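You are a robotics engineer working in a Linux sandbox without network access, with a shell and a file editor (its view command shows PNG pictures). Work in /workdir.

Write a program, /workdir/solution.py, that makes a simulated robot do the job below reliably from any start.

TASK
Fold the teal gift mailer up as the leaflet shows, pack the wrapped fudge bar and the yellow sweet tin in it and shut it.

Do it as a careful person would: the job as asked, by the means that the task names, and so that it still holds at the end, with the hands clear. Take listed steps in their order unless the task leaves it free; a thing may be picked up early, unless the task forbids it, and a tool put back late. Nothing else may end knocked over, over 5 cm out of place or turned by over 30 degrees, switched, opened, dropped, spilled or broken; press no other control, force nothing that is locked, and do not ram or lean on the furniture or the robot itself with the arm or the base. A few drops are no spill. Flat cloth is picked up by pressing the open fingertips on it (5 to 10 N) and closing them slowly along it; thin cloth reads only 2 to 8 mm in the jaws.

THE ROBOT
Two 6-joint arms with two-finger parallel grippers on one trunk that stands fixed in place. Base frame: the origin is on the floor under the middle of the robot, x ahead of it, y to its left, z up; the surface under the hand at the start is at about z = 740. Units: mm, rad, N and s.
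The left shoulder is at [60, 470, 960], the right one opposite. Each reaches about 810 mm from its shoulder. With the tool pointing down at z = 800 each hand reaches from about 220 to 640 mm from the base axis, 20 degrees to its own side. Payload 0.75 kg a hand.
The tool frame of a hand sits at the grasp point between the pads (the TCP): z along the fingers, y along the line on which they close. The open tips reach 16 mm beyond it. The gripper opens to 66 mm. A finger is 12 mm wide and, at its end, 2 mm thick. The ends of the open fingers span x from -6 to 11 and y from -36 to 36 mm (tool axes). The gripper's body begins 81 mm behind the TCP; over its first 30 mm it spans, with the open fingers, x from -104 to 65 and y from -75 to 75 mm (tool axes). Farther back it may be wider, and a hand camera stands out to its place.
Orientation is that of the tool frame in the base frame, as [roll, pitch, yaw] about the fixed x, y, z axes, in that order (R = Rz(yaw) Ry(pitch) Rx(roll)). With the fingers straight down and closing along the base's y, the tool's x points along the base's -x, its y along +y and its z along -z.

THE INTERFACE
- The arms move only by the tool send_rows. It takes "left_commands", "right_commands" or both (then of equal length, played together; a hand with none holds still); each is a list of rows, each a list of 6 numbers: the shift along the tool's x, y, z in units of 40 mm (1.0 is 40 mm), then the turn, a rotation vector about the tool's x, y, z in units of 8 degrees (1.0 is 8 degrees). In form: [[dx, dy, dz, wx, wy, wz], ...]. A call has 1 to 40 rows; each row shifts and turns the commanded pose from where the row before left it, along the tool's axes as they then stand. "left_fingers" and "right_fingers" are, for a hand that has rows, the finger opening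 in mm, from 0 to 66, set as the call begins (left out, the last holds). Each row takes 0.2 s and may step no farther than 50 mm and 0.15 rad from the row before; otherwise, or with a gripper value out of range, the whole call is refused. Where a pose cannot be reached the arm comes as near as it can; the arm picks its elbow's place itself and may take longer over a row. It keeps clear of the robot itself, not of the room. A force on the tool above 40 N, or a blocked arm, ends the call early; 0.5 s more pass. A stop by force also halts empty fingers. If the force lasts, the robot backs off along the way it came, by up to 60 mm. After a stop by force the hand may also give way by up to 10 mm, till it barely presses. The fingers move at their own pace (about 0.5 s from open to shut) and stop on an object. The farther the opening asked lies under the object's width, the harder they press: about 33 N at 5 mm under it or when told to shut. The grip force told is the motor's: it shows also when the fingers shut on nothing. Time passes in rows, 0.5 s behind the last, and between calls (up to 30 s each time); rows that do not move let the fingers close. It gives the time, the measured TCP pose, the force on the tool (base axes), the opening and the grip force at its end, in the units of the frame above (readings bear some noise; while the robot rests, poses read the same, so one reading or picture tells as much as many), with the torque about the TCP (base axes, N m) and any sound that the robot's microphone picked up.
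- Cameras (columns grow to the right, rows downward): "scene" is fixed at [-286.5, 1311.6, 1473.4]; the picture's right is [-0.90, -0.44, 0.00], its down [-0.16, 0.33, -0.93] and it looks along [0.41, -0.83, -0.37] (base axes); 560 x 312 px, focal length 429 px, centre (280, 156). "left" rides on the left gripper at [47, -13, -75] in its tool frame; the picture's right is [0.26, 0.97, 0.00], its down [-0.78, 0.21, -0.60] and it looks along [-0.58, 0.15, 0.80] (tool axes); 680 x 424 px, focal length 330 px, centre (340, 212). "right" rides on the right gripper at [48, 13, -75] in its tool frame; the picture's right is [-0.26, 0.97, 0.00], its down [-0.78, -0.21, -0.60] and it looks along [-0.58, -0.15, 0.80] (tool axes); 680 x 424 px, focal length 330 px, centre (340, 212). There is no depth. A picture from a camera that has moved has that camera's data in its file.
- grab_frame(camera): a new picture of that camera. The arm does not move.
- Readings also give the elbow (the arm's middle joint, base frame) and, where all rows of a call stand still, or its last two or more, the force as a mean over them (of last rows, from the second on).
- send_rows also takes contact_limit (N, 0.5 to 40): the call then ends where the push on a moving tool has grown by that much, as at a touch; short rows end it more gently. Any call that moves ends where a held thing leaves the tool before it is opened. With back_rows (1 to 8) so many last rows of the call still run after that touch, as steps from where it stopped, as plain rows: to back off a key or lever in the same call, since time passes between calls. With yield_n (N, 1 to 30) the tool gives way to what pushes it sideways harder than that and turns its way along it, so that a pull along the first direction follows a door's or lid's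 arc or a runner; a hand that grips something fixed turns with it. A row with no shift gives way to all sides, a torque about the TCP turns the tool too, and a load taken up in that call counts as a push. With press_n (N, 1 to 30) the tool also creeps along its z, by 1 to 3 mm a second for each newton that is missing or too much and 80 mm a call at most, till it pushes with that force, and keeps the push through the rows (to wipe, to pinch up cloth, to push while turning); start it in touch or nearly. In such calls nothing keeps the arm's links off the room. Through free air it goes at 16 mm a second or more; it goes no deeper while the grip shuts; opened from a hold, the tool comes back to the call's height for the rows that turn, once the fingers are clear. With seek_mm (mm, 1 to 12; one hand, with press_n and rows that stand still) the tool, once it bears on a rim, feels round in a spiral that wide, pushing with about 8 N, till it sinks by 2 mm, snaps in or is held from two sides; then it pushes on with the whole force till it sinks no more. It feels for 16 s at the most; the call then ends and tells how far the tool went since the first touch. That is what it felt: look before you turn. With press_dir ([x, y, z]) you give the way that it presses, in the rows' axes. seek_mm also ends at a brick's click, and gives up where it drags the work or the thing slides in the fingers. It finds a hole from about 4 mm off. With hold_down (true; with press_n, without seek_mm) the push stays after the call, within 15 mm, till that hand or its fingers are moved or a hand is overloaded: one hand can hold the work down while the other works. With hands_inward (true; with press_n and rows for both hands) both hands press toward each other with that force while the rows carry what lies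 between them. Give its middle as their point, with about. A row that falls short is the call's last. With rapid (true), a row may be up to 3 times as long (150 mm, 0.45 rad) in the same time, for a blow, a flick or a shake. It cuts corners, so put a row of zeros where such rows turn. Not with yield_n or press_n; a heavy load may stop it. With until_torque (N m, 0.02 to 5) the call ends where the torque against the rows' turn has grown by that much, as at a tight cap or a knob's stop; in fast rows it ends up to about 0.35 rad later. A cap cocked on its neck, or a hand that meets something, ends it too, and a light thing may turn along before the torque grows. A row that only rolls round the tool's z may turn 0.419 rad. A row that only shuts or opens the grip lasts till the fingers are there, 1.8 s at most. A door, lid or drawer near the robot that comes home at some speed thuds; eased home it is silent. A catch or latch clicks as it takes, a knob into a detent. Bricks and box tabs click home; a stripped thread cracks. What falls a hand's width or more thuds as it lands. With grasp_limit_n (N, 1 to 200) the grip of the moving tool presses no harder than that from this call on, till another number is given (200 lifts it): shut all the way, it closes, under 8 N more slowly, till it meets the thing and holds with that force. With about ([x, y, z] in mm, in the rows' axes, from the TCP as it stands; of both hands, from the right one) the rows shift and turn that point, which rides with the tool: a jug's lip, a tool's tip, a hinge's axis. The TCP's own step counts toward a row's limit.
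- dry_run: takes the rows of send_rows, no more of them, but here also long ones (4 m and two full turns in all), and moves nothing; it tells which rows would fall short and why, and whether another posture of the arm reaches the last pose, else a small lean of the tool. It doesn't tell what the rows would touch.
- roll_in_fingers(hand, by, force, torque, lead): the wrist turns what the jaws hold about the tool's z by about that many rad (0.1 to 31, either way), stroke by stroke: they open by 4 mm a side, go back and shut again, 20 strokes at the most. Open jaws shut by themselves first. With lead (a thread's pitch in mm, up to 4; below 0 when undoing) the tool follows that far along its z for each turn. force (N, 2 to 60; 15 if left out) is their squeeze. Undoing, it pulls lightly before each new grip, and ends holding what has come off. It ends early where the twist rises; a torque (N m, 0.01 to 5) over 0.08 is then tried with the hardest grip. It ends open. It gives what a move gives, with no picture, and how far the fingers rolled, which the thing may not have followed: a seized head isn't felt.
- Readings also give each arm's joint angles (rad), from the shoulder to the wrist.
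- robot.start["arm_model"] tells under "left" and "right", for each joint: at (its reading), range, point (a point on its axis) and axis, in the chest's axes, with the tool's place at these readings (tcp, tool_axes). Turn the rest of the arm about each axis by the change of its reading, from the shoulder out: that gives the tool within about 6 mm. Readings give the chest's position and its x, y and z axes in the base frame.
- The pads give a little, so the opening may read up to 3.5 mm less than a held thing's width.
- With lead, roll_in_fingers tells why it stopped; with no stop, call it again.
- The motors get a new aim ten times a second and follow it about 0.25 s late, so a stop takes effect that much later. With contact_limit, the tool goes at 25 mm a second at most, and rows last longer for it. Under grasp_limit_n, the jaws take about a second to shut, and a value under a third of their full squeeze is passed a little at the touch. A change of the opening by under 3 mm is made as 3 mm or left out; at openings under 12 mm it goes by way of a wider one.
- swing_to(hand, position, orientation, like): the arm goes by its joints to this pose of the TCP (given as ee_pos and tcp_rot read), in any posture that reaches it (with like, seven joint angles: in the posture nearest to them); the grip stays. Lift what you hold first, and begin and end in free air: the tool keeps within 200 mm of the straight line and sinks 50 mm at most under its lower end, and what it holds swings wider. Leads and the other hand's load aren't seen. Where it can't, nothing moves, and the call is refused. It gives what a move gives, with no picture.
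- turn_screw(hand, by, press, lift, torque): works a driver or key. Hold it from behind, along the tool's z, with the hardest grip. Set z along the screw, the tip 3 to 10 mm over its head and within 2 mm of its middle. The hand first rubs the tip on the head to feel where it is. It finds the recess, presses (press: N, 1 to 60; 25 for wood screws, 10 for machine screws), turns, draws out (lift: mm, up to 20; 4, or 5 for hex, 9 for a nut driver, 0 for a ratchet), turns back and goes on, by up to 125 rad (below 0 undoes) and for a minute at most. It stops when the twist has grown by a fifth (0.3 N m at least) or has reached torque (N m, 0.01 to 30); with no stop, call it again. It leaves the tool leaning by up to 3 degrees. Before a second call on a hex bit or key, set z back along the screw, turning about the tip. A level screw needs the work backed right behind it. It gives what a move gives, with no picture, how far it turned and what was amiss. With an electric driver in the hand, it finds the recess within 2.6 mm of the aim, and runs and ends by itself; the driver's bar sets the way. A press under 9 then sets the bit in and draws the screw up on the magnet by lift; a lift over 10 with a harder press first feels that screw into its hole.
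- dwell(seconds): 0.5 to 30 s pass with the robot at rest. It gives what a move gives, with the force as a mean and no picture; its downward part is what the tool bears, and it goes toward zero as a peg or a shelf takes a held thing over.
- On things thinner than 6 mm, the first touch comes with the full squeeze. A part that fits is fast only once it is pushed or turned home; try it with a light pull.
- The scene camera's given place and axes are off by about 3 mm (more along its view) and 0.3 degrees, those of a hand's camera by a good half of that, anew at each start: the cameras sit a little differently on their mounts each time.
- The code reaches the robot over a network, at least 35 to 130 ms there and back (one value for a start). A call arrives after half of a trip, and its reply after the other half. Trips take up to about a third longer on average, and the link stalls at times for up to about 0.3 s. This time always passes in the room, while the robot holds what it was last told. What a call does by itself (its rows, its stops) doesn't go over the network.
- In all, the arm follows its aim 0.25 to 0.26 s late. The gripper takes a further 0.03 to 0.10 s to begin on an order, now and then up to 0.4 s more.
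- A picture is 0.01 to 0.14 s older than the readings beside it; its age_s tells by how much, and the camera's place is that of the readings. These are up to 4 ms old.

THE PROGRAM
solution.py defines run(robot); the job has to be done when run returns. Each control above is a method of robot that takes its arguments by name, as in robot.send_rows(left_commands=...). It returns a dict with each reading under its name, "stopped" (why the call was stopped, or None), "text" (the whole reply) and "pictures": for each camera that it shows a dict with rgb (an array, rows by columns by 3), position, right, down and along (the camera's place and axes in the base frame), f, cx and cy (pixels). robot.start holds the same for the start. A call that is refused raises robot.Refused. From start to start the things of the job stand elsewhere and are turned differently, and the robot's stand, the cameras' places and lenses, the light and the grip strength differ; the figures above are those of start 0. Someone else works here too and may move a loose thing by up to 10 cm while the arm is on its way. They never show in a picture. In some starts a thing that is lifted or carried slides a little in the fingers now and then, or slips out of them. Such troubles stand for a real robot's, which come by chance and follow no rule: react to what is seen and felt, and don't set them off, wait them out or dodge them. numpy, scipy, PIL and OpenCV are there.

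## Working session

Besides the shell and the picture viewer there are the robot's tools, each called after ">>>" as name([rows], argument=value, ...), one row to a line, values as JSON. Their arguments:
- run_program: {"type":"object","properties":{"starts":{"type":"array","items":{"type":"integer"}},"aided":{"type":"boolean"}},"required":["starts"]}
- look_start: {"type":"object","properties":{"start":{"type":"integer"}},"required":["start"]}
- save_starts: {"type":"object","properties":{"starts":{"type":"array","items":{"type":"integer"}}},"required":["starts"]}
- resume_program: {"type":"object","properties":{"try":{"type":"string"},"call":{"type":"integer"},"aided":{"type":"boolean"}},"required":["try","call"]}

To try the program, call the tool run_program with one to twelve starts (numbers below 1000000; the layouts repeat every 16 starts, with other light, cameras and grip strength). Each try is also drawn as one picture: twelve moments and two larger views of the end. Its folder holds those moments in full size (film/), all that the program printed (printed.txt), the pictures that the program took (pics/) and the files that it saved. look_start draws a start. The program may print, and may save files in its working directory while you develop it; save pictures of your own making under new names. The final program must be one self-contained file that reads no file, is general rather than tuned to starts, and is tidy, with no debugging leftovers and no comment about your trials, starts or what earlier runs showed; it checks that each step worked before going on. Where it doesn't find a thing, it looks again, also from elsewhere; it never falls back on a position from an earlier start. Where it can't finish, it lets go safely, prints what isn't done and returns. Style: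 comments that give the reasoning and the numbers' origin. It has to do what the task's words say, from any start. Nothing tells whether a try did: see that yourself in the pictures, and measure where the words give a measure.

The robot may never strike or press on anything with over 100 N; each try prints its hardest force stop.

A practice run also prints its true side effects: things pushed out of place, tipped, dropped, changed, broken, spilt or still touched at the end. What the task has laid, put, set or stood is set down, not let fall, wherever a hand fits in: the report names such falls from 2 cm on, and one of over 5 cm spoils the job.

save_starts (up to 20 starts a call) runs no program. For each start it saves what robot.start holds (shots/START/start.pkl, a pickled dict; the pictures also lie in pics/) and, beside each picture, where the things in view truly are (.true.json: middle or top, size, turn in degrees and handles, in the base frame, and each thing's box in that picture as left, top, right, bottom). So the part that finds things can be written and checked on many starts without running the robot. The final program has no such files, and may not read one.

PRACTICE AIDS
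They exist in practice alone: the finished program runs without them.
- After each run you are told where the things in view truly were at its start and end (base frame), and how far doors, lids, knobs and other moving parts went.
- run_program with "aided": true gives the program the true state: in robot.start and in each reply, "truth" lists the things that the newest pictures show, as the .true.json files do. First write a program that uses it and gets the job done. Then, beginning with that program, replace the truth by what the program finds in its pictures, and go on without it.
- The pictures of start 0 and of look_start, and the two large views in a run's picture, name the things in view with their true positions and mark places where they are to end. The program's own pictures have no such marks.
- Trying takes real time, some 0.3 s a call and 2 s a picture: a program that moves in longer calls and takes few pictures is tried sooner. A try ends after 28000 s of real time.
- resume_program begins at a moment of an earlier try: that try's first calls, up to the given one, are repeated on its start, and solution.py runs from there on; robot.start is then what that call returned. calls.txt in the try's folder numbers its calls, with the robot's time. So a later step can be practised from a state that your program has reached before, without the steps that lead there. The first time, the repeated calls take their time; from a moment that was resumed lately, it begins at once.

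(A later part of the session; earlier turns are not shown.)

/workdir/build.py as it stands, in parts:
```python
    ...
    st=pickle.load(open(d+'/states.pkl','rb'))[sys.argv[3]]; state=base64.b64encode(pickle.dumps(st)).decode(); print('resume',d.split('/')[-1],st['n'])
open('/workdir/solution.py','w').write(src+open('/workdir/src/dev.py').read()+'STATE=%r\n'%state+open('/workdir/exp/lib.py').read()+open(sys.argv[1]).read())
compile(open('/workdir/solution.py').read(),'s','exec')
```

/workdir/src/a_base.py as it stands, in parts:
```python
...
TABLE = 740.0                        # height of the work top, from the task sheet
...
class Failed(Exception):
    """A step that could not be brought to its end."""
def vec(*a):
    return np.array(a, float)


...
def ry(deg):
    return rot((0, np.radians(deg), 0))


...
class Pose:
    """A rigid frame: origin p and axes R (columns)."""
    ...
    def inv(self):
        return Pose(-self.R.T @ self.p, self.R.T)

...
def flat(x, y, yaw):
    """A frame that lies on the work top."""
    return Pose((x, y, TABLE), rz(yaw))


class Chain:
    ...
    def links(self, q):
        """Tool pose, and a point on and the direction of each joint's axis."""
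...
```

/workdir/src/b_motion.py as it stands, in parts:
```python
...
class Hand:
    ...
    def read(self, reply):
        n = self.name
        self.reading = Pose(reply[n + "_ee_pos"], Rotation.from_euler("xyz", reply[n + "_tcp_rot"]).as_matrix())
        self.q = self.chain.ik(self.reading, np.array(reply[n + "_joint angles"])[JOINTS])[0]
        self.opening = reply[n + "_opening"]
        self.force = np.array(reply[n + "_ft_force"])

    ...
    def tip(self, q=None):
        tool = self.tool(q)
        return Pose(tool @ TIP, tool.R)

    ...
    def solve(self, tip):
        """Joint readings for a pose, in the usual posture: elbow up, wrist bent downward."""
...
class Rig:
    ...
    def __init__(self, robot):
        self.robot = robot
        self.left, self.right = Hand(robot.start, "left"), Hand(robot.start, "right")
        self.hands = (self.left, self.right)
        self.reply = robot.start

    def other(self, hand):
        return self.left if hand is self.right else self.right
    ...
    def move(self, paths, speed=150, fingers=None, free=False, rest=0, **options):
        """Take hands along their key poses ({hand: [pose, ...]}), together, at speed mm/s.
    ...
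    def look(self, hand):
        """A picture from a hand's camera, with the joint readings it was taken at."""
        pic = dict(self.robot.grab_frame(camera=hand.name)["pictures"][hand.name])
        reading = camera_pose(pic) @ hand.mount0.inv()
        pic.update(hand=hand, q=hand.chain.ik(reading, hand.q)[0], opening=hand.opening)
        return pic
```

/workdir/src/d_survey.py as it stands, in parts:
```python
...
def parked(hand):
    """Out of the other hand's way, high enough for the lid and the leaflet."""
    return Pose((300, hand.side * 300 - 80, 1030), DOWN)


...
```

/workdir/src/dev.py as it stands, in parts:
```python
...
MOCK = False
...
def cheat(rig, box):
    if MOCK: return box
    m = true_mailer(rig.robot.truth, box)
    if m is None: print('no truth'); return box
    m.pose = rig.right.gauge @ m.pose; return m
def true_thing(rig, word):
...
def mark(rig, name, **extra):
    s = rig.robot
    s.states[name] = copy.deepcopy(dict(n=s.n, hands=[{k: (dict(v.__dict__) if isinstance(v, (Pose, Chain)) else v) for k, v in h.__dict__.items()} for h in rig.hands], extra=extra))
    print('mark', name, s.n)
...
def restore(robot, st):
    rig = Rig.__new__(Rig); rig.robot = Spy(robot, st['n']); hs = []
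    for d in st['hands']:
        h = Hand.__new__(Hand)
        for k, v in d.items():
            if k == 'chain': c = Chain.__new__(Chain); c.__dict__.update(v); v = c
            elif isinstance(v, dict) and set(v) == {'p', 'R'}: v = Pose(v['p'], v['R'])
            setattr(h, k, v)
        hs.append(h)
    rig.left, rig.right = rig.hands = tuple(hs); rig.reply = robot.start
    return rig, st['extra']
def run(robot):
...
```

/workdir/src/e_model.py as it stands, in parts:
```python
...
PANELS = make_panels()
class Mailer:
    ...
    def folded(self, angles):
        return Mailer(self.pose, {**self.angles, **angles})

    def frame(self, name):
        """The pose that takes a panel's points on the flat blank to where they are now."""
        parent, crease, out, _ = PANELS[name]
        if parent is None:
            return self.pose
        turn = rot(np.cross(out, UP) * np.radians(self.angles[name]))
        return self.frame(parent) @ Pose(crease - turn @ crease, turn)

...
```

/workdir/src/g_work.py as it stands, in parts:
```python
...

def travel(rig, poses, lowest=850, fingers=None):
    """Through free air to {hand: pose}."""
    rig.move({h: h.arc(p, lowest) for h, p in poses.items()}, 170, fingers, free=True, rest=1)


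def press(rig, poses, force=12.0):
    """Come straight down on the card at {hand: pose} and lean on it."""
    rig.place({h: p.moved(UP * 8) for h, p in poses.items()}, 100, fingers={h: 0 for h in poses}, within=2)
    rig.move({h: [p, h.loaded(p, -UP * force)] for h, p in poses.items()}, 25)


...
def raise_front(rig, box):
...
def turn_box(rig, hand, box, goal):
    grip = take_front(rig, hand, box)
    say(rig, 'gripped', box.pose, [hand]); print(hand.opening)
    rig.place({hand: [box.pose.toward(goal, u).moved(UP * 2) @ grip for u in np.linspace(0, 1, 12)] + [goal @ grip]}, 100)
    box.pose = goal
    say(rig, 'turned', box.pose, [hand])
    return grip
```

```bash
cd /workdir && cat src/c_blank.py src/d_survey.py
```

```text
# ---------------------------------------------------------------- the flat blank
# The mailer's frame: origin under the middle of its floor, x toward the lid, y to the left.

CARD = 2.8
# Left half of the blank's outline in mm, measured in rectified pictures.
HALF_OUTLINE = np.array([
    (272, 0), (272, 50), (270.3, 58), (265.6, 65.1), (258.4, 69.8), (250, 71.5), (218.5, 71.5), (218.5, 76.7),
    (211.5, 76.7), (194, 128), (161.5, 128), (150, 120.5), (140, 113), (130, 103), (122, 91), (118, 80),
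    (117.5, 76.7), (114.2, 76.7), (114.2, 85), (112, 85), (111, 109), (97.5, 133), (60, 133), (56.5, 129),
    (56.5, 85), (54.3, 85), (54.3, 149.3), (50.3, 149.3), (50.3, 156), (48, 215), (-48, 215), (-50.3, 156),
    (-50.3, 149.3), (-54.3, 149.3), (-54.3, 85), (-56.5, 85), (-56.5, 129), (-60, 133), (-97.5, 133),
    (-111, 109), (-112, 85), (-114.2, 85), (-114.2, 10), (-107, 7), (-104, 0)], float)
OUTLINE = np.vstack([HALF_OUTLINE, (HALF_OUTLINE * (1, -1))[-2:0:-1]])


def tealness(rgb):
    """About 0.5 on the card and -0.2 on the wood, whatever the light."""
    f = rgb.astype("f4") + 6
    return (f[..., 1] + f[..., 2] - 2 * f[..., 0]) / f.sum(-1)


def project(points, camera, pic):
    """Pixels (array indices) and depths of points, for a camera pose in their frame."""
    c = (np.asarray(points, float) - camera.p) @ camera.R
    depth = np.maximum(c[..., 2:], 1.0)
    return c[..., :2] / depth * pic["f"] + (pic["cx"] - 0.5, pic["cy"] - 0.5), c[..., 2]


def rays(pixels, pic):
    uv = (np.asarray(pixels, float) + 0.5 - (pic["cx"], pic["cy"])) / pic["f"]
    return np.c_[uv, np.ones(len(uv))]


def on_plane(directions, camera, height):
    d = directions @ camera.R.T
    return camera.p + d * ((height - camera.p[2]) / np.minimum(d[:, 2], -0.05))[:, None]


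def pixels_of(mask, most):
    v, u = np.nonzero(mask)
    pick = np.linspace(0, len(u) - 1, min(most, len(u))).astype(int)
    return np.c_[u[pick], v[pick]]


def finger_corners(sign, opening):
    """Corners of a finger's hull in the tool frame, measured with the other hand's camera."""
    out = []
    for z, x0, x1, y0, y1 in ((16, -2, 8.5, 0, 1.5), (-40, -19, 22, 3.5, 22), (-68, -28, 32, 5, 27)):
        out += [(x, sign * (opening / 2 + y), z) for x in (x0, x1) for y in (y0, y1)]
    return np.array(out)


def finger_mask(pic, margin=9):
    """Where a hand camera's own fingers hide the view."""
    mask = np.zeros(pic["rgb"].shape[:2], "u1")
    if "hand" in pic:
        for sign in (1, -1):
            uv, _ = project(finger_corners(sign, pic["opening"]), pic["hand"].mount, pic)
            cv2.fillConvexPoly(mask, cv2.convexHull(np.clip(uv, -5000, 5000).astype("i4")), 1)
        mask = cv2.dilate(mask, cv2.getStructuringElement(cv2.MORPH_ELLIPSE, (2 * margin + 1,) * 2))
    return mask > 0


def card_and_wood(pic):
    """Masks of the mailer (without the leaflet's small drawings) and of what clearly is not card."""
    soft = cv2.GaussianBlur(pic["rgb"], (0, 0), 1.2)
    teal, bright, seen = tealness(soft), soft.max(-1), ~finger_mask(pic)
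    card = ndi.binary_opening((teal > 0.25) & (bright > 30) & seen, np.ones((3, 3)))
    labels, _ = ndi.label(card)
    sizes = np.bincount(labels.ravel())
    sizes[0] = 0
    return (sizes > 0.1 * sizes.max())[labels] & card, (teal < -0.05) & (bright > 50) & seen


def outline_distance():
    """Signed distance to the blank's outline, as a function of points in its frame."""
    mask = np.zeros((900, 900), "u1")
    cv2.fillPoly(mask, [np.round((OUTLINE[:, ::-1] + 450) * 16).astype("i4")], 1, shift=4)
    field = ndi.distance_transform_edt(1 - mask) - ndi.distance_transform_edt(mask)
    return lambda p: ndi.map_coordinates(field, (p[:, :2] + 450).T, order=1, mode="nearest")


DISTANCE = outline_distance()


def blank_rays(pic):
    """Rays through the card's rim, through the card, and through the wood around it."""
    card, wood = card_and_wood(pic)
    rim = card & ~ndi.binary_erosion(card, border_value=1) & ndi.binary_dilation(wood, iterations=4)
    around = wood & (ndi.distance_transform_edt(~card) < 40)
    return [rays(pixels_of(m, n), pic) for m, n in ((rim, 300), (card, 200), (around, 200))]


def misfit(rim, card, wood):
    return np.r_[DISTANCE(rim), np.maximum(DISTANCE(card), 0), np.minimum(DISTANCE(wood), 0)]


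def search_blank(pic, camera):
    """Best pose of the flat blank for one picture, from no guess; with its mean misfit in mm."""
    points = [on_plane(r, camera, TABLE + CARD) for r in blank_rays(pic)]
    if len(points[0]) < 100:
        return None, np.inf
    middle = np.median(points[1], 0)

    def residual(x):
        back = flat(*x).inv()
        return misfit(*(back @ p for p in points))

    seeds = [(*(middle - rz(yaw) @ (dx, dy, 0))[:2], yaw)
             for yaw in range(-180, 180, 12) for dx in range(-60, 181, 30) for dy in range(-120, 121, 30)]
    seeds.sort(key=lambda x: np.minimum(np.abs(residual(x)), 40).mean())
    fits = [least_squares(residual, x, loss="cauchy", f_scale=6, max_nfev=25).x for x in seeds[:5]]
    scores = [np.minimum(np.abs(residual(x)), 20).mean() for x in fits]
    return flat(*fits[int(np.argmin(scores))]), min(scores)


def nudged(camera, x):
    """A camera pose shifted by x[:3] mm and turned by x[3:] / 300 rad, which moves the view alike."""
    return Pose(camera.p + x[:3], rot(x[3:] / 300) @ camera.R)


def rim_points(step=3.0):
    points, normals = [], []
    for a, b in zip(OUTLINE, np.roll(OUTLINE, -1, 0)):
        along, length = unit(b - a), np.linalg.norm(b - a)
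        for u in np.arange(2, length - 1.9, step):
            points.append((*(a + along * u), CARD))
            normals.append((along[1], -along[0], 0))
    return np.array(points), np.array(normals)


def find_rim(pic, camera, points, normals, reach):
    """Where card turns to wood along each normal, within reach pixels of where it is expected."""
    uv, depth = project(points, camera, pic)
    along = project(points + np.cross(normals, UP), camera, pic)[0] - uv
    across = np.c_[along[:, 1], -along[:, 0]] / np.maximum(np.linalg.norm(along, axis=1), 1e-6)[:, None]
    across *= np.sign(((project(points + normals, camera, pic)[0] - uv) * across).sum(1))[:, None]
    steps = np.arange(-reach - 3, reach + 3.01, 0.5)
    grid = (uv[:, None] + across[:, None] * steps[:, None]).astype("f4")
    line = cv2.remap(cv2.GaussianBlur(pic["rgb"].astype("f4"), (0, 0), 0.7), grid, None, cv2.INTER_LINEAR)
    hidden = cv2.remap(finger_mask(pic).astype("u1"), grid, None, cv2.INTER_NEAREST, borderValue=1).any(1)
    teal, colour = tealness(line), line[..., 1:].mean(-1) - line[..., 0]
    half = (colour[:, :2].mean(1) + colour[:, -2:].mean(1)) / 2
    k, i = np.argmax(colour < half[:, None], 1).clip(1), np.arange(len(uv))
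    offset = steps[k - 1] + 0.5 * (colour[i, k - 1] - half) / (colour[i, k - 1] - colour[i, k] + 1e-6)
    good = (depth > 0) & ~hidden & (teal[:, 0] > 0.2) & (teal[:, -1] < 0) & (np.abs(offset) <= reach)
    return points[good], (uv + across * offset[:, None])[good], across[good]


def view_of_blank(pic, camera):
    """Refine a camera pose in the flat blank's frame. Returns it with its whitening matrix, or None."""
    directions = blank_rays(pic)
    if len(directions[0]) < 100:
        return None

    def rough(x):
        cam = nudged(camera, x)
        return np.r_[misfit(*(on_plane(d, cam, CARD) for d in directions)), x[:3] / 5, x[3:] / 8]

    x = np.zeros(6)
    for scale in (20, 6, 2):
        x = least_squares(rough, x, loss="cauchy", f_scale=scale, x_scale=5, max_nfev=25).x
    camera = nudged(camera, x)
    for reach in (8, 4, 2.5):
        points, found, across = find_rim(pic, camera, *rim_points(), reach)
        if len(points) < 100:
            return None
        fit = least_squares(lambda x: ((project(points, nudged(camera, x), pic)[0] - found) * across).sum(1),
                            np.zeros(6), loss="cauchy", f_scale=reach / 5)
        camera = nudged(camera, fit.x)
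    if np.median(np.abs(fit.fun)) > 0.8:
        return None
    # Errors along one edge go together, so they count as 1.5 px each; the readings add 0.5 mm.
    spread = np.linalg.inv(fit.jac.T @ fit.jac + 1e-4 * np.eye(6)) * 1.5 ** 2 + np.diag([0.25] * 3 + [0.1] * 3)
    return camera, np.linalg.cholesky(np.linalg.inv(spread)).T


# Likely size of an arm's errors: six joint zeros, the camera's shift and turn on its mount (the
# task sheet's figures), and the shift of the arm's foot.
ERROR_SPREAD = np.r_[np.radians([1, 0.7, 0.7, 3, 3, 3]), [2] * 3, np.radians([0.25] * 3), [2.5] * 2]


def fit_arms(hands, views, breaks):
    """Fit joint zeros, camera mounts and the blank's poses to views (picture, camera, whitening).

    The blank lies anew from each view in breaks on. Returns its last pose and the misfit of the whole.
    """
    def apply(x):
        for hand, y in zip(hands, x[:28].reshape(2, 14) * ERROR_SPREAD):
            hand.zero, hand.shift = y[:6], vec(y[12], y[13], 0)
            hand.mount = Pose(hand.mount0.p + y[6:9], rot(y[9:12]) @ hand.mount0.R)
        return [flat(*b) for b in x[28:].reshape(-1, 3)]

    def residual(x):
        blanks, out = apply(x), []
        for i, (pic, seen, whiten) in enumerate(views):
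            camera = blanks[np.searchsorted(breaks, i, "right")].inv() @ pic["hand"].camera(pic["q"])
            out.append(whiten @ np.r_[camera.p - seen.p, 300 * rotvec(camera.R @ seen.R.T)])
        return np.r_[np.ravel(out), x[:28]]

    guesses = [camera_pose(views[i][0]) @ views[i][1].inv() for i in [0] + breaks]
    start = np.r_[np.zeros(28), np.ravel([(*g.p[:2], g.yaw()) for g in guesses])]
    fit = least_squares(residual, start, method="lm", ftol=1e-3)
    return apply(fit.x)[-1], 2 * fit.cost


def calibrate(hands, views):
    """Calibrate the arms, allowing for the blank having been moved between two views."""
    breaks, cost = [], fit_arms(hands, views, [])[1]
    while cost > 9 * len(views) and len(breaks) < 2:       # six numbers a view, each off by about 1
        tries = [sorted(breaks + [i]) for i in range(1, len(views)) if i not in breaks]
        costs = [fit_arms(hands, views, t)[1] for t in tries]
        if min(costs) > cost - 30:
            break
        breaks, cost = tries[int(np.argmin(costs))], min(costs)
    blank, cost = fit_arms(hands, views, breaks)
    print("calibration", len(views), breaks, round(cost))
    return blank, cost / len(views)


# ---------------------------------------------------------------- finding the blank, calibrating the arms

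AIRSPACE = (250, -270, 860), (450, 200, 1050)     # for looking round: clear of the robot's platform and the leaflet


def parked(hand):
    """Out of the other hand's way, high enough for the lid and the leaflet."""
    return Pose((300, hand.side * 300 - 80, 1030), DOWN)


def viewpoint(hand, target, R, distance):
    """The fingertip pose with axes R whose camera looks at target from so far."""
    camera = target - R @ hand.mount.R[:, 2] * distance
    return Pose(camera + R @ (TIP - hand.mount.p), R)


def overlook(hand, target, distance, yaw=0):
    """The steepest view of target that the arm reaches."""
    for pitch in (30, 20, 10, 0, -10, -20):
        pose = viewpoint(hand, target, rz(yaw) @ ry(pitch) @ DOWN, distance)
        pose.p = np.clip(pose.p, *AIRSPACE)
        q, err = hand.solve(pose)
        if err < 0.5 and q[2] > 0.3:
            break
    return hand.tip(q)


def find_blank(rig):
    """A first idea of where the blank lies: the scene camera tells the right hand where to look."""
    scene = rig.robot.start["pictures"]["scene"]
    guess, _ = search_blank(scene, camera_pose(scene))
    spots = [vec(380, y, TABLE) for y in (-150, 0, -280)]      # a sweep over the table, if that fails
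    for spot in ([guess @ (40, 0, 0)] if guess else []) + spots:
        pose = overlook(rig.right, spot, 370)
        rig.move({rig.left: rig.left.arc(parked(rig.left)), rig.right: rig.right.arc(pose)}, free=True, rest=2)
        pic = rig.look(rig.right)
        found, score = search_blank(pic, rig.right.camera(pic["q"]))
        if score < 5 and card_and_wood(pic)[0].sum() > 25000:     # half of the blank, at this distance
            return found
    raise Failed("the mailer was not found")


def plan_views(hand, target, count):
    """Joint angles of the views of target that together tell the most about the arm's errors."""
    options = []
    for yaw in range(-105, 106, 30):
        for pitch in (-25, 0, 25, 50):
            for roll in (-40, -15, 15, 40):
                R = rz(yaw) @ ry(pitch) @ rx(roll) @ DOWN
                pose = viewpoint(hand, target, R, 270)
                pose.p = np.clip(pose.p, *AIRSPACE)
                camera = Pose(pose @ -TIP, R) @ hand.mount
                sight = (target - camera.p) @ camera.R
                if sight[2] < 0.95 * np.linalg.norm(sight) or unit(target - camera.p)[2] > -0.62:
                    continue
                q, err = hand.solve(pose)
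                wrist = hand.chain.links(q)[1][4]
                if err < 0.5 and q[2] > 0.35 and abs(q[3]) < 1.7 and q[4] > 0.4 and abs(q[5]) < 2.6 and wrist[2] > 950:
                    options.append((q, view_jacobian(hand, q, target)))
    knowledge, chosen = np.eye(14), []
    while options and len(chosen) < count:
        best = max(range(len(options)), key=lambda i: np.linalg.slogdet(knowledge + options[i][1].T @ options[i][1])[1])
        q, jac = options.pop(best)
        knowledge += jac.T @ jac
        chosen.append(q)
    tour = [hand.aim]
    while chosen:
        tour.append(chosen.pop(int(np.argmin([np.abs(q - tour[-1]).max() for q in chosen]))))
    return tour[1:]


def view_jacobian(hand, q, target):
    """How each of an arm's errors shifts (mm) and turns (0.3 degrees) the target in the camera's eyes."""
    tool, points, axes = hand.chain.links(q)
    eye, none = tool @ hand.mount.p, np.zeros(3)
    columns = [np.r_[np.cross(a, target - p), a] for p, a in zip(points, axes)]
    columns += [np.r_[a, none] for a in tool.R.T] + [np.r_[np.cross(a, target - eye), a] for a in tool.R.T]
    columns += [np.r_[a, none] for a in np.eye(3)[:2]]
    return np.array(columns).T * ERROR_SPREAD * np.repeat([1, 200], 3)[:, None]


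def survey(rig):
    """Calibrate both arms on the flat blank and return its pose."""
    for _ in range(3):
        blank, views = find_blank(rig), []
        for hand in (rig.right, rig.left):
            other = rig.other(hand)
            rig.move({other: other.arc(parked(other))}, 200, free=True)
            for q in plan_views(hand, blank @ (35, 0, 0), 7):
                rig.move({hand: hand.arc(hand.tip(q), lowest=850)}, 200, free=True, rest=3)
                pic = rig.look(hand)
                camera = hand.camera(pic["q"])
                view = view_of_blank(pic, blank.inv() @ camera)
                if view is None:                         # it may have been moved
                    found = search_blank(pic, camera)[0]
                    view = found and view_of_blank(pic, found.inv() @ camera)
                    blank = found if view else blank
                if view:
                    views.append((pic, *view))
        if all(sum(v[0]["hand"] is h for v in views) >= 5 for h in rig.hands):
            blank, misfit_per_view = calibrate(rig.hands, views)
            if misfit_per_view < 20:
                return blank
    raise Failed("the arms could not be calibrated on the blank")
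```

```bash
cd /workdir && cat m.sh tools/mock.py tools/clash.py tools/lg.py exp/lib.py exp/e8.py exp/e13.py exp/e14.py exp/e15.py
```

```text
#!/bin/bash
cd /workdir; ./build.py "$@" && python3 tools/mock.py ${ST:-13} 2>&1 | grep -a -o '!!.*\|.*Err.*\|.*Fail.*\|mock.*\|  File.*' | cut -c1-250 | awk '{k=$0; sub(/call [0-9]+/,"",k); if(k!=p) print; p=k}' | tail -30
"""kinematic dry run of solution.py: reach, joint limits, clearance of hands from table, platform and each other"""
import sys,pickle,json,os,io,contextlib; sys.path.insert(0,'/workdir')
import numpy as np, solution as S
from solution import *
from scipy.spatial import cKDTree
def boxpts(x,y,z,st=8):
    g=np.stack(np.meshgrid(*[np.linspace(a,b,max(2,int((b-a)/st)+1)) for a,b in (x,y,z)],indexing='ij'),-1)
    m=np.ones(g.shape[:3],bool); m[1:-1,1:-1,1:-1]=False; return g[m]
def hand_points(side,opening):
    P={}
    f=[]
    for sg in (1,-1):
        c=finger_corners(sg,opening).reshape(3,4,3)
        for a,b in ((0,1),(1,2)):
            for u in np.linspace(0,1,12):
                q=c[a]*(1-u)+c[b]*u
                for v in np.linspace(0,1,5):
                    for w in (0,.5,1): f.append((q[0]*(1-v)+q[2]*v)*(1-w)+(q[1]*(1-v)+q[3]*v)*w)
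    P['fingers']=np.array(f)
    P['rail']=np.vstack([boxpts((-30,22),(-75,75),(-112,-81)),boxpts((-25,25),(-opening/2-27,opening/2+27),(-85,-66)),boxpts((-30,25),(-35,35),(-180,-112))])
    P['d405']=np.vstack([boxpts((-104,-58),(-22,22),(-135,-84)),boxpts((-60,-30),(-15,15),(-135,-105))])
    P['cam']=np.vstack([boxpts((42,65),(-side*13-12,-side*13+12),(-98,-74)),boxpts((20,45),(-side*13-4,-side*13+4),(-96,-86))])
    P['wrist']=boxpts((-25,25),(-25,25),(-235,-180))
    return P
class Mock:
    Refused=Exception
    def __init__(s,start):
        s.start=start; s.ch={h:Chain(start,h) for h in ('left','right')}; s.q={h:s.ch[h].at.copy() for h in s.ch}; s.cmd={h:s.ch[h].tool for h in s.ch}; s.op={h:66 for h in s.ch}; s.t=0; s.n=0; s.hands=None; s.trace=[]
    def reply(s):
        r=dict(stopped=None,text='',t=s.t)
        for h in s.ch:
            T=s.ch[h].fk(s.q[h]); r.update({h+'_ee_pos':T.p,h+'_tcp_rot':Rotation.from_matrix(T.R).as_euler('xyz'),h+'_joint angles':np.insert(s.q[h],2,0),h+'_opening':s.op[h],h+'_ft_force':[0,0,0],h+'_grip_force':0})
        return r
    def send_rows(s,**k):
        s.n+=1; n=max(len(k.get(h+'_commands',[])) for h in s.ch); warn={}
        for i in range(n):
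            pts={}
            for h in s.ch:
                s.op[h]=k.get(h+'_fingers',s.op[h])
                if h+'_commands' in k:
                    r=np.array(k[h+'_commands'][i]); s.cmd[h]=s.cmd[h]@Pose(r[:3]*40,rot(r[3:]*np.radians(8))); q,e=s.ch[h].ik(s.cmd[h],s.q[h])
                    if e>2: warn[h+' short']=round(e)
                    if np.abs(q-s.q[h]).max()>.45: warn[h+' jump']=round(np.abs(q-s.q[h]).max(),2)
                    if abs(q[4])<.15: warn[h+' singular']=round(q[4],2)
                    if q[2]<.2: warn[h+' stretched']=round(q[2],2)
                    s.q[h]=q
                H=getattr(s.hands,h) if s.hands else None
                T=H.tool(s.q[h]) if H else s.ch[h].fk(s.q[h]); P=hand_points(1 if h=='left' else -1,s.op[h]); L=s.ch[h].links(s.q[h])[1]
                W={a:T@b for a,b in P.items()}; W['fore']=(np.linspace(L[2],L[4],20)[:,None]+np.vstack([np.eye(3),-np.eye(3)])*25).reshape(-1,3)
                for a,p in W.items():
                    if a!='fingers' and p[:,2].min()<TABLE+8: warn[h+' '+a+' table']=min(warn.get(h+' '+a+' table',99),round(p[:,2].min()-TABLE))
                    d=np.maximum(p[:,0]-165,np.maximum(p[:,2]-835,770-p[:,2])).min()
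                    if d<10: warn[h+' '+a+' platform']=min(warn.get(h+' '+a+' platform',99),round(d))
                    for nm,d in (('sill',np.maximum.reduce([680-p[:,0],225-p[:,1],p[:,2]-885]).min()),('wall',(745-p[:,0]).min()),('leaflet',np.maximum.reduce([(400+.6*(p[:,2]-740)-p[:,0])*.86,p[:,1]+305,p[:,2]-1030]).min())):
                        if d<10: warn[h+' '+a+' '+nm]=min(warn.get(h+' '+a+' '+nm,99),round(d))
                pts[h]=np.vstack(list(W.values()))
            d=cKDTree(pts['left']).query(pts['right'],distance_upper_bound=40)[0].min()
            if d<15: warn['hands']=min(warn.get('hands',99),round(d))
            s.t+=.2
        s.t+=.55
        if warn: print('   !! call',s.n,warn)
        return s.reply()
    def grab_frame(s,camera):
        s.n+=1; pic=dict(s.start['pictures'][camera])
        if camera!='scene':
            h=getattr(s.hands,camera); c=s.ch[camera].fk(s.q[camera])@h.mount0; pic.update(position=c.p,right=c.R[:,0],down=c.R[:,1],along=c.R[:,2])
        return dict(stopped=None,text='',pictures={camera:pic})
def main(n):
    st=pickle.load(open(f'/workdir/shots/{n}/start.pkl','rb')); m=Mock(st)
    t=[t for t in json.load(open(f'/workdir/shots/{n}/pics/000_scene.true.json'))['things'] if t['name']=='teal gift mailer'][0]
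    S.survey=lambda rig: flat(*t['centre'][:2],t['yaw']+90)
    S.locate_flat=lambda rig,hand,guess: (rig.look(hand),guess)[1]
    S.MOCK=True; S.Hand.loaded=lambda s,tip,*a,**k: tip
    if S.STATE:
        import base64; rig,extra=restore(m,unplain(pickle.loads(base64.b64decode(S.STATE)))); m.n=rig.robot.n
        for h in rig.hands: m.q[h.name]=h.aim.copy(); m.cmd[h.name]=h.command=h.chain.fk(h.aim); m.op[h.name]=h.opening; h.q=h.aim.copy()
    else: rig,extra=Rig(Spy(m)),{}
    for h in rig.hands: h.sag*=0;h.sag_load*=0;h.friction*=0;h.friction_load*=0
    m.hands=rig; rig.robot.rig=rig
    S.say=lambda rig,tag='',*a,**k: print(rig.robot.n,tag,end='; ')
    S.experiment(rig,**extra); print('\nmock time %.0f s, %d calls'%(m.t,m.n))
if __name__=='__main__': main(int(sys.argv[1]))
import sys,pickle; sys.path.insert(0,'/workdir'); sys.path.insert(0,'/workdir/tools')
import numpy as np, solution as S
from solution import *
from mock import hand_points
from scipy.spatial import cKDTree
_pp={}
def panel_points(name):
    if name not in _pp:
        o=PANELS[name][3][:,:2].astype('f4'); lo,hi=o.min(0),o.max(0)
        g=np.stack(np.meshgrid(*[np.linspace(a,b,max(2,int((b-a)/3)+1)) for a,b in zip(lo,hi)]),-1).reshape(-1,2)
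        g=np.array([p for p in g if cv2.pointPolygonTest(o,tuple(map(float,p)),True)>-.2]); _pp[name]=np.c_[g,np.full(len(g),1.4)]
    return _pp[name]
st=pickle.load(open('/workdir/shots/13/start.pkl','rb')); HANDS={1:Hand(st,'left'),-1:Hand(st,'right')}
def world(tip,side,opening):
    T=Pose(tip@-TIP,tip.R); return {a:T@b for a,b in hand_points(side,opening).items()}
def clash(tip,side,opening,boxes,limit=14,other=None):
    W=world(tip,side,opening); out={}
    f=W['fingers']; far=(f-tip.p)@tip.R[:,2]<-30; W['fingers']=f[far]
    h=HANDS[side]; q,err=h.solve(tip); L=h.chain.links(q)[1]
    W['fore']=(np.linspace(L[2],L[4],30)[:,None]+np.vstack([np.eye(3),-np.eye(3)])*25).reshape(-1,3)
    if err>1: out['REACH']=round(err)
    if q[2]<.25: out['stretch']=round(q[2],2)
    if abs(q[4])<.2: out['sing']=round(q[4],2)
    for a,p in W.items():
        t=cKDTree(p)
        if a!='fingers' and p[:,2].min()<TABLE+10: out[a,'table']=round(p[:,2].min()-TABLE)
        d=np.maximum(p[:,0]-165,np.maximum(p[:,2]-835,770-p[:,2])).min()
        if d<15: out[a,'platform']=round(d)
        for box in boxes if isinstance(boxes,list) else [boxes]:
            for n in PANELS:
                d=t.query(box.frame(n)@panel_points(n),distance_upper_bound=limit)[0].min()
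                if d<limit: out[a,n]=min(out.get((a,n),99),round(d))
        if other:
            for b,pb in world(*other).items():
                d=t.query(pb,distance_upper_bound=25)[0].min()
                if d<25: out[a,'other '+b]=round(d)
    return np.round(q,1),out
import sys,pickle,glob; sys.path.insert(0,'/workdir')
from solution import *
d=glob.glob('/workdir/runs/'+sys.argv[1]+'*')[0]; hs=[{'l':'left','r':'right'}[c] for c in sys.argv[2]]; a,b=int(sys.argv[3]),int(sys.argv[4])
log,pics=pickle.load(open(d+'/log.pkl','rb'))
for n,name,r in log:
    if a<=n<=b and name!='grab_frame':
        m=true_box(r.get('truth'))
        print(n,*['%s F%s op %s %s'%(np.array(r[h+'_ee_pos']).round().astype(int),np.array(r[h+'_ft_force']).round().astype(int),r[h+'_opening'],r[h+'_grip_force']) for h in hs],' '.join('%s %.0f'%(k,v) for k,v in angles(r.get('truth')).items() if abs(v)>1.5),m and '%d,%d,%d t%s'%(*m['centre'][:2],m['yaw']+90,m['tilt']))
def carry(rig, box, goal, spots, lean=25):
    keys=lambda h,p,z: Pose(p@(*spots[h],CARD+z), leaning(h.side*110,lean))
    travel(rig,{h:keys(h,box.pose,60) for h in spots},TABLE+80,{h:0 for h in spots})
    press(rig,{h:keys(h,box.pose,0) for h in spots},5)
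    way=[box.pose.toward(goal,u) for u in np.linspace(0,1,20)]
    rig.move({h:[h.loaded(keys(h,b,0),3*unit(keys(h,b,0).p-keys(h,a,0).p)-5*UP) for a,b in zip(way,way[1:])] for h in spots},80)
    say(rig,'carried',goal,list(spots))
    let_go(rig,list(spots),60)
    box.pose=goal
def shift_thing(rig,thing,to,width,limit):
    L=rig.left
    g=lambda p,z: Pose(p@(0,0,z),p.R@ry(0)@DOWN)
    travel(rig,{L:g(thing,60)},TABLE+70,{L:66})
    rig.place({L:g(thing,4)},60)
    rig.grip({L:0},8,grasp_limit_n=limit); print(L.opening,rig.reply['left_grip_force'])
    rig.move({L:[g(thing,15),g(to,15)]},120)
    rig.move({L:g(to,4)},30)
    rig.grip({L:66},3,grasp_limit_n=200)
    rig.move({L:g(to,70)},100)
def view(rig,hand,box,target,az,dist=260,tilt=0):
    travel(rig,{hand:viewpoint(hand,box.pose@target,leaning(az,tilt),dist)},TABLE+90)
    rig.look(hand); return cheat(rig,box)
def carry(rig, box, goal, spots, lean=25):
    keys=lambda h,p,z: Pose(p@(*spots[h],CARD+z), leaning(h.side*110,lean))
    travel(rig,{h:keys(h,box.pose,60) for h in spots},TABLE+80,{h:0 for h in spots})
    press(rig,{h:keys(h,box.pose,0) for h in spots},0,5)
    say(rig,'pressed',box.pose,list(spots))
    rig.move({h:[keys(h,box.pose.toward(goal,u),-5) for u in np.linspace(0,1,20)] for h in spots},60)
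    say(rig,'carried',goal,list(spots))
    let_go(rig,list(spots),60)
    box.pose=goal
def shift_thing(rig,thing,to,width,limit):
    L=rig.left
    g=lambda p,z: Pose(p@(0,0,z),p.R@ry(0)@DOWN)
    travel(rig,{L:g(thing,60)},TABLE+70,{L:66})
    rig.place({L:g(thing,4)},60)
    rig.grip({L:0},8,grasp_limit_n=limit); print(L.opening,rig.reply['left_grip_force'])
    rig.move({L:[g(thing,15),g(to,15)]},120)
    rig.move({L:g(to,4)},30)
    rig.grip({L:66},3,grasp_limit_n=200)
    rig.move({L:g(to,70)},100)
def view(rig,hand,box,target,az,dist=260,tilt=0):
    travel(rig,{hand:viewpoint(hand,box.pose@target,leaning(az,tilt),dist)},TABLE+90)
    rig.look(hand); return cheat(rig,box)
def experiment(rig):
    L,R=rig.hands
    box=survey(rig); travel(rig,{L:parked(L)})
    travel(rig,{R:overlook(R,box@(30,0,0),330)}); rig.look(R)
    gauge(rig,box); box=Mailer(box); mark(rig,'cal',box=box)
    travel(rig,{R:parked(R)})
    shift_thing(rig,true_thing(rig,'tin'),flat(550,320,0),46,15)
    shift_thing(rig,true_thing(rig,'fudge'),flat(265,310,0),36,4)
    mark(rig,'cleared',box=box)
    travel(rig,{L:parked(L)})
    carry(rig,box,flat(390,-50,5),{R:(0,0)},15)
    travel(rig,{R:Pose(box.pose@(-60,-110,80),leaning(-110,25))})
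    box=cheat(rig,box)
    for i in range(3):
        carry(rig,box,flat(390,-30,90),{L:(90,110),R:(-90,-110)})
        travel(rig,{L:parked(L)})
        box=view(rig,R,box,(0,0,0),-130,300,-15); print(box.pose.p,box.pose.yaw())
        if abs(box.pose.yaw()-90)<8: break
    mark(rig,'turned',box=box)
    travel(rig,{R:parked(R)})
    hold=Pose(box.pose@(32,0,CARD),leaning(box.pose.yaw(),40))
    travel(rig,{L:hold.moved(UP*60)},TABLE+80)
    press(rig,{L:hold},60)
    box=view(rig,R,box,(-60,0,0),-100,260,0); say(rig,'held',box.pose,[L])
    mark(rig,'held',box=box)
    lift_edge(rig,R,box,'front',HEIGHT,22)
    rig.look(R)
    mark(rig,'lifted',box=box)
def experiment(rig,box):
    L,R=rig.hands
    travel(rig,{R:parked(R)})
    shift_thing(rig,true_thing(rig,'fudge'),flat(255,295,-90),36,3)
    shift_thing(rig,true_thing(rig,'tin'),flat(335,310,-90),46,15)
    travel(rig,{L:parked(L)})
    carry(rig,box,flat(410,-40,10),{R:(30,0)},15)
    box=view(rig,R,box,(0,0,0),-130,300,-15)
    for i in range(3):
        carry(rig,box,flat(420,-30,75),{L:(90,110),R:(-90,-110)})
        travel(rig,{L:parked(L)})
        box=view(rig,R,box,(0,0,0),-130,300,-15); print(box.pose.p,box.pose.yaw())
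        if abs(box.pose.yaw()-75)<6: break
    mark(rig,'site',box=box)
    curl(rig,L,box,'tuck',54.3,0)
    box=cheat(rig,box)
    mark(rig,'tuck',box=box)
    raise_back(rig,box)
    mark(rig,'back',box=box)
def experiment(rig,box):
    L,R=rig.hands
    for _ in range(3):
        ok=curl(rig,L,box,'tuck',54.3,0)
        box=cheat(rig,box)
        if ok: break
    mark(rig,'tuck',box=box)
    raise_back(rig,box)
    box=cheat(rig,box)
    mark(rig,'raised',box=box)
    crease_back(rig,box)
    mark(rig,'back',box=box)
def experiment(rig,box):
    L,R=rig.hands
    box=cheat(rig,box)
    for _ in range(3):
        ok=curl(rig,R,box,'front',52,0,27)
        box=cheat(rig,box)
        if ok: break
    mark(rig,'curled',box=box)
    crease_back(rig,box)
    box=cheat(rig,box)
    if MOCK: box=box.folded({'back':84})
    travel(rig,{L:Pose((330,230,900),leaning(100,20))},TABLE+100)
    mark(rig,'back',box=box)
    raise_front(rig,box)
    box=cheat(rig,box)
    if MOCK: box=box.folded({'front':84})
    mark(rig,'front',box=box)
    travel(rig,{L:parked(L)},TABLE+100)
    grip=turn_box(rig,R,box,flat(400,-20,0))
    rig.look(L)
    mark(rig,'turned',box=box,grip=grip)
```

```bash
cd /workdir && cp -r src bak/src_$(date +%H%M) && cat build.py && cat > src/f_route.py <<'EOF'


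# ---------------------------------------------------------------- ways through free air

def block(x, y, z, pose=Pose((0, 0, 0), np.eye(3))):
    """An obstacle: its inverse frame and its lower and upper corner."""
    return (pose.inv(), *np.array([x, y, z], float).T)


FAR = 2000
ROOM = [block((-FAR, FAR), (-FAR, FAR), (0, TABLE + 20)),               # the work top with what lies flat on it
        block((-FAR, 165), (-FAR, FAR), (0, 835)),                      # the robot's platform
        block((745, FAR), (-FAR, FAR), (0, FAR)),                       # the wall
        block((680, FAR), (225, FAR), (0, 885)),                        # the window sill
        block((0, FAR), (-FAR, -305), (-FAR, 340), Pose((400, 0, TABLE), ry(31)))]     # the leaflet's corner
LEVER = vec(450, 500, 400, 150, 220, 100)      # mm that the hand sweeps for a radian of each joint


def balls(hand, q, opening):
    """Centres and radii of balls that cover a hand and its arm, from the task sheet's measures."""
    tool, joints, _ = hand.chain.links(q + hand.zero)
    parts = [(2, sign * (opening / 2 + y), z, r) for sign in (1, -1)
             for y, z, r in ((1, 11, 6), (4, 0, 8), (8, -16, 13), (12, -36, 19), (16, -60, 26))]
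    parts += [(-4, y, -96, 29) for y in (-56, -28, 0, 28, 56)]
    parts += [(0, 0, -145, 40), (0, 0, -200, 40), (-81, 0, -110, 36), (-45, 0, -120, 22), (53, -13 * hand.side, -86, 20)]
    parts = np.array(parts, float)
    arm = np.vstack([np.linspace(joints[4], joints[2], 7)[1:], np.linspace(joints[2], joints[1], 5)[1:-1]])
    return np.vstack([tool @ parts[:, :3], arm]) + hand.shift, np.r_[parts[:, 3], [35] * len(arm)]


def obstacles(box):
    """The room and the mailer's panels, as arrays for clearance()."""
    blocks = list(ROOM)
    for name in PANELS if box else ():
        outline = PANELS[name][3]
        blocks.append((box.frame(name).inv(), outline.min(0), outline.max(0)))
    return [np.array(column) for column in zip(*((b.R, b.p, lo, hi) for b, lo, hi in blocks))]


def clearance(own, blocks, other):
    """The least distance of an arm's balls from the blocks and from the other arm's balls."""
    centres, radii = own
    R, p, lo, hi = blocks
    local = R @ centres.T + p[..., None]
    outside = np.maximum(lo[..., None] - local, local - hi[..., None])
    distance = np.linalg.norm(np.maximum(outside, 0), axis=1) + np.minimum(outside.max(1), 0)
    between = np.linalg.norm(centres[:, None] - other[0], axis=2) - other[1] - 10
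    return min((distance - radii).min(), (between.min(1) - radii).min())


def route(rig, hand, tip, opening, margin=25):
    """Key poses to tip that keep a margin from everything: a random tree search in joint space."""
    goal, err = hand.solve(tip)
    if err > 3:
        raise Failed("the %s hand cannot reach %s" % (hand.name, np.round(tip.p)))
    other = rig.other(hand)
    blocks, other = obstacles(rig.box), balls(other, other.aim, other.opening)
    ends = np.array([hand.aim, goal])
    room = np.array([clearance(balls(hand, q, opening), blocks, other) for q in ends])

    def length(d):
        return np.linalg.norm(d * LEVER, axis=-1)

    def linked(a, b):
        for u in random.permutation(np.linspace(0, 1, int(length(b - a) / 15) + 2)[1:]):
            q = a + (b - a) * u
            # close to its ends the way may be as tight as they are
            if clearance(balls(hand, q, opening), blocks, other) < min(margin, *(room - 2 + 0.12 * length(ends - q))):
                return False
        return True

    def nearest(tree, q):
        return tree[int(np.argmin(length(np.array([way[-1] for way in tree]) - q)))]

    random = np.random.default_rng(0)
    trees, found = [[[q]] for q in ends], linked(*ends) and list(ends)
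    for i in range(0 if found else 3000):
        q = ends[0] + (ends[1] - ends[0]) * random.uniform(-0.1, 1.1) + random.normal(size=6) * vec(.4, .35, .45, .4, .4, .5)
        q = np.clip(q, *hand.chain.range.T)
        q[[2, 4]] = np.maximum(q[[2, 4]], 0.35)           # off the stretched elbow and the straight wrist
        way = nearest(trees[i % 2], q)
        q = way[-1] + (q - way[-1]) * min(1, random.uniform(30, 200) / length(q - way[-1]))
        if linked(way[-1], q):
            trees[i % 2].append(way + [q])
            rest = nearest(trees[1 - i % 2], q)
            if linked(q, rest[-1]):
                found = (way + [q] + rest[::-1])[::1 - 2 * (i % 2)]
                break
    if not found:
        raise Failed("no free way for the %s hand" % hand.name)
    poses = []
    while len(found) > 1:
        last = next(k for k in range(len(found) - 1, 0, -1) if k == 1 or linked(found[0], found[k]))
        count = int(np.abs(found[last] - found[0]).max() / 0.08) + 2
        poses += [hand.tip(q) for q in np.linspace(found[0], found[last], count)[1:]]
        found = found[last:]
    return poses[:-1] + [tip]


def travel(rig, poses, fingers=None):
    """Through free air to {hand: pose}, one hand after the other."""
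    fingers = fingers or {}

    def room_at_goal(hand):
        other = rig.other(hand)
        return clearance(balls(hand, hand.solve(poses[hand])[0], 66), obstacles(None), balls(other, other.aim, 66))

    for hand in sorted(poses, key=lambda h: room_at_goal(h) < 25):
        opening = {hand: fingers[hand]} if hand in fingers else {}
        way = route(rig, hand, poses[hand], max([hand.opening, *opening.values()]))
        if not rig.move({hand: way}, 170, opening, free=True, rest=1):
            raise Failed("the %s hand met something on its way" % hand.name)
EOF
python3 - <<'EOF'
import re
p='/workdir/src/g_work.py'; s=open(p).read()
a=s.index('def travel('); b=s.index('def press(')
s=s[:a]+s[b:]
s=re.sub(r'(travel\(rig, \{.*\}), TABLE \+ \d+',r'\1',s)
open(p,'w').write(s)
p='/workdir/src/b_motion.py'; s=open(p).read()
s=s.replace("        self.reply = robot.start\n","        self.reply = robot.start\n        self.box = None                      # the mailer, as last seen or folded\n")
open(p,'w').write(s)
p='/workdir/src/dev.py'; s=open(p).read()
s=s.replace("    m.pose = rig.right.gauge @ m.pose; return m","    m.pose = rig.right.gauge @ m.pose; rig.box = m; return m")
s=s.replace("    if MOCK: return box\n","    rig.box = box\n    if MOCK: return box\n")
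s=s.replace("rig.reply = robot.start\n    return","rig.reply = robot.start; rig.box = st['extra'].get('box')\n    return")
open(p,'w').write(s)
p='/workdir/exp/lib.py'; s=open(p).read()
s=re.sub(r',TABLE\+\d+','',s)
open(p,'w').write(s)
EOF
grep -n travel src/g_work.py exp/lib.py
```

```text
#!/usr/bin/env python3
"""build.py exp.py [run mark]: solution.py = library + harness + experiment"""
import sys,glob,pickle,base64
src=''.join(open(f).read() for f in sorted(glob.glob('/workdir/src/[a-z]_*.py')))
state=''
if len(sys.argv)>2:
    d=glob.glob('/workdir/runs/'+sys.argv[2]+'*')[0]
    st=pickle.load(open(d+'/states.pkl','rb'))[sys.argv[3]]; state=base64.b64encode(pickle.dumps(st)).decode(); print('resume',d.split('/')[-1],st['n'])
open('/workdir/solution.py','w').write(src+open('/workdir/src/dev.py').read()+'STATE=%r\n'%state+open('/workdir/exp/lib.py').read()+open(sys.argv[1]).read())
compile(open('/workdir/solution.py').read(),'s','exec')
src/g_work.py:54:    travel(rig, {hand: start.moved(UP * 60)}, {hand: span})
src/g_work.py:87:    travel(rig, {right: hold.moved(UP * 60), left: start.moved(UP * 50)}, {left: 66, right: 0})
src/g_work.py:129:    travel(rig, {right: hold.moved(UP * 50), left: sweep(box, "back", keys[:1] * 2, 88)[0]}, {left: 0, right: 0})
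src/g_work.py:146:    travel(rig, {left: hold.moved(UP * 70), right: start.moved(UP * 50)}, {left: 0, right: 66})
src/g_work.py:171:    travel(rig, {hand: above}, {hand: 34})
exp/lib.py:3:    travel(rig,{h:keys(h,box.pose,60) for h in spots},{h:0 for h in spots})
exp/lib.py:13:    travel(rig,{L:g(thing,60)},{L:66})
exp/lib.py:21:    travel(rig,{hand:viewpoint(hand,box.pose@target,leaning(az,tilt),dist)})
```

```bash
cd /workdir && cat > exp/e16.py <<'EOF'
def experiment(rig,box):
    L,R=rig.hands
    box=cheat(rig,box)
    raise_front(rig,box)
    box=cheat(rig,box)
    if MOCK: rig.box=box=box.folded({'front':84})
    mark(rig,'front',box=box)
    travel(rig,{L:parked(L)})
    grip=turn_box(rig,R,box,flat(400,-20,0))
    rig.look(L)
    mark(rig,'turned',box=box,grip=grip)
EOF
time ./m.sh exp/e16.py 032 back
```

```text
resume 032_start13 155
!! call 165 {'hands': 12}
mock time 39 s, 174 calls
real	0m2.926s
user	0m3.026s
sys	0m0.098s
```

>>> resume_program(try="032_start13", call=155, aided=true)

```text
start 13: the program ran to its end; ended at 513 s after 25 calls; force stops 0; side effects: giftbox front is still touched; picture: runs/033_start13/film.png
truly, at the start (base frame, mm): teal gift mailer middle [327.0, -157.0, 741.0], turned -77.0 degrees; wrapped fudge bar middle [303.0, 149.0, 749.0], turned 3.0 degrees; teal gift mailer inside top [331.0, -156.0, 743.0], turned -77.0 degrees; yellow sweet tin middle [497.0, 104.0, 749.0], turned 19.0 degrees; teal gift mailer left inner wall middle [285.0, 24.0, 741.0], turned to 0.0 degrees (shut 90.0, open 0.0); teal gift mailer left wall top middle [293.0, -8.0, 741.0], turned to 0.0 degrees (shut 90.0, open 0.0); teal gift mailer left back ear middle [383.0, -33.0, 741.0], turned to 0.0 degrees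 (shut 90.0, open 0.0); teal gift mailer left outer wall middle [300.0, -41.0, 741.0], turned to -0.0 degrees (shut 90.0, open 0.0); teal gift mailer right outer wall middle [354.0, -273.0, 741.0], turned to -0.0 degrees (shut 90.0, open 0.0); teal gift mailer right wall top middle [361.0, -306.0, 741.0], turned to 0.0 degrees (shut 90.0, open 0.0); teal gift mailer right back ear middle [432.0, -244.0, 741.0], turned to 0.0 degrees (shut 90.0, open 0.0); teal gift mailer right inner wall middle [369.0, -338.0, 741.0], turned to 0.0 degrees (shut 90.0, open 0.0); teal gift mailer left lid wing middle [467.0, -23.0, 741.0], turned to 0.0 degrees (shut 90.0, open 0.0); teal gift mailer right front ear middle [271.0, -281.0, 741.0], turned to -0.0 degrees (shut 90.0, open 0.0); teal gift mailer back wall middle [409.0, -138.0, 741.0], turned to -0.0 degrees (shut 90.0, open 0.0); teal gift mailer left front ear middle [222.0, -70.0, 741.0], turned to -0.0 degrees (shut 90.0, open 0.0)
truly, at the end (base frame, mm): teal gift mailer middle [395.0, -26.0, 742.0], turned -91.0 degrees; wrapped fudge bar middle [252.0, 289.0, 749.0], turned -91.0 degrees; teal gift mailer inside top [399.0, -26.0, 744.0], turned -91.0 degrees; yellow sweet tin middle [329.0, 307.0, 749.0], turned -91.0 degrees; teal gift mailer front wall middle [337.0, -25.0, 772.0], turned to 79.9 degrees (shut 90.0, open 0.0); teal gift mailer right front ear middle [333.0, -134.0, 771.0], turned to -5.8 degrees (shut 90.0, open 0.0); teal gift mailer right outer wall middle [394.0, -145.0, 742.0], turned to 0.4 degrees (shut 90.0, open 0.0); teal gift mailer right wall top middle [393.0, -179.0, 743.0], turned to -0.0 degrees (shut 90.0, open 0.0); teal gift mailer back wall middle [455.0, -27.0, 772.0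], turned to 79.8 degrees (shut 90.0, open 0.0); teal gift mailer right back ear middle [456.0, -135.0, 769.0], turned to -8.6 degrees (shut 90.0, open 0.0); teal gift mailer right inner wall middle [393.0, -212.0, 743.0], turned to -0.0 degrees (shut 90.0, open 0.0); teal gift mailer left front ear middle [336.0, 83.0, 771.0], turned to -5.8 degrees (shut 90.0, open 0.0); teal gift mailer right lid wing middle [468.0, -126.0, 853.0], turned to 0.1 degrees (shut 90.0, open 0.0); teal gift mailer lid middle [469.0, -27.0, 853.0], turned to 0.7 degrees (shut 90.0, open 0.0); teal gift mailer left outer wall middle [397.0, 93.0, 742.0], turned to 0.8 degrees (shut 90.0, open 0.0); teal gift mailer left back ear middle [459.0, 81.0, 769.0], turned to -8.6 degrees (shut 90.0, open 0.0)
truly, parts that move: teal gift mailer left inner wall turns from 90 (shut) to 0 (open) degrees: 0 at the start, 0 to 0 on the way, -0 at the end; teal gift mailer left wall top turns from 90 (shut) to 0 (open) degrees: 0 at the start, 0 to 0 on the way, -0 at the end; teal gift mailer left back ear turns from 90 (shut) to 0 (open) degrees: 0 at the start, -23.1 to 0 on the way, -8.6 at the end; teal gift mailer left outer wall turns from 90 (shut) to 0 (open) degrees: -0 at the start, -0 to 0.8 on the way, 0.8 at the end; teal gift mailer right outer wall turns from 90 (shut) to 0 (open) degrees: -0 at the start, -0 to 0.4 on the way, 0.4 at the end; teal gift mailer right wall top turns from 90 (shut) to 0 (open) degrees: 0 at the start, -0.1 to 0 on the way, -0 at the end; teal gift mailer right back ear turns from 90 (shut) to 0 (open) degrees: 0 at the start, -23.1 to 0 on the way, -8.6 at the end; teal gift mailer right inner wall turns from 90 (shut) to 0 (open) degrees: 0 at the start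, 0 to 0 on the way, -0 at the end
163 (10, 45, 45, 60) l[16 77  3] e[-16 -14  31] r[-86  50  34] e[-3 -2 -2] | FW 12 BW 84 LID 1 lBE -9 rBE -9 | 423,-37,70
164 (30, 47, 45, 60) l[16 77  3] e[-16 -14  31] r[-82  50  47] e[-2 -1 -5] | FW 26 BW 84 LID 1 lBE -9 rBE -9 | 423,-37,70
165 (60, 48, 45, 60) l[17 77  3] e[-15 -14  31] r[-71  49  61] e[-8 -3 -9] | FW 45 BW 84 LID 1 TF 15 lBE -9 | 424,-36,71
166 (90, 48, 45, 55) l[17 77  3] e[-15 -14  31] r[-43  50  72] e[-5 -3 -5] | FW 84 BW 84 LID 1 TF 15 lBE -9 | 424,-35,71
167 short 10 r[-5 48 59] e[-3 -6 -2] l[17 77  3] e[-15 -14  31] | FW 134 BW 84 LID 1 TF 15 lBE -9 | 424,-35,71
168 short 1 r[ 2 46 55] e[-3 -8  1] l[18 77  3] e[-14 -15  31] | FW 142 BW 83 LID 1 TF 15 lFE -14 lBE -9 rFE -14 | 426,-33,72
171 front r[-80  49 148] e[ 0 -3 -2] | FW 80 BW 83 LID 1 TF 15 lFE -6 lBE -9 rFE -6 | 426,-32,72
mark front 171
175 gripped r[-58 -40  26] e[ 0  0 -1] | FW 80 BW 83 LID 1 lFE -6 lBE -9 rFE -6 rBE -9 | 426,-32,72
1.8
179 turned r[-58 -41  26] e[ 0 -1  0] | FW 80 BW 80 LID 1 lO 1 lFE -6 lBE -9 rFE -6 rBE -9 | 395,-26,-1 tilt 1
mark turned 180
```

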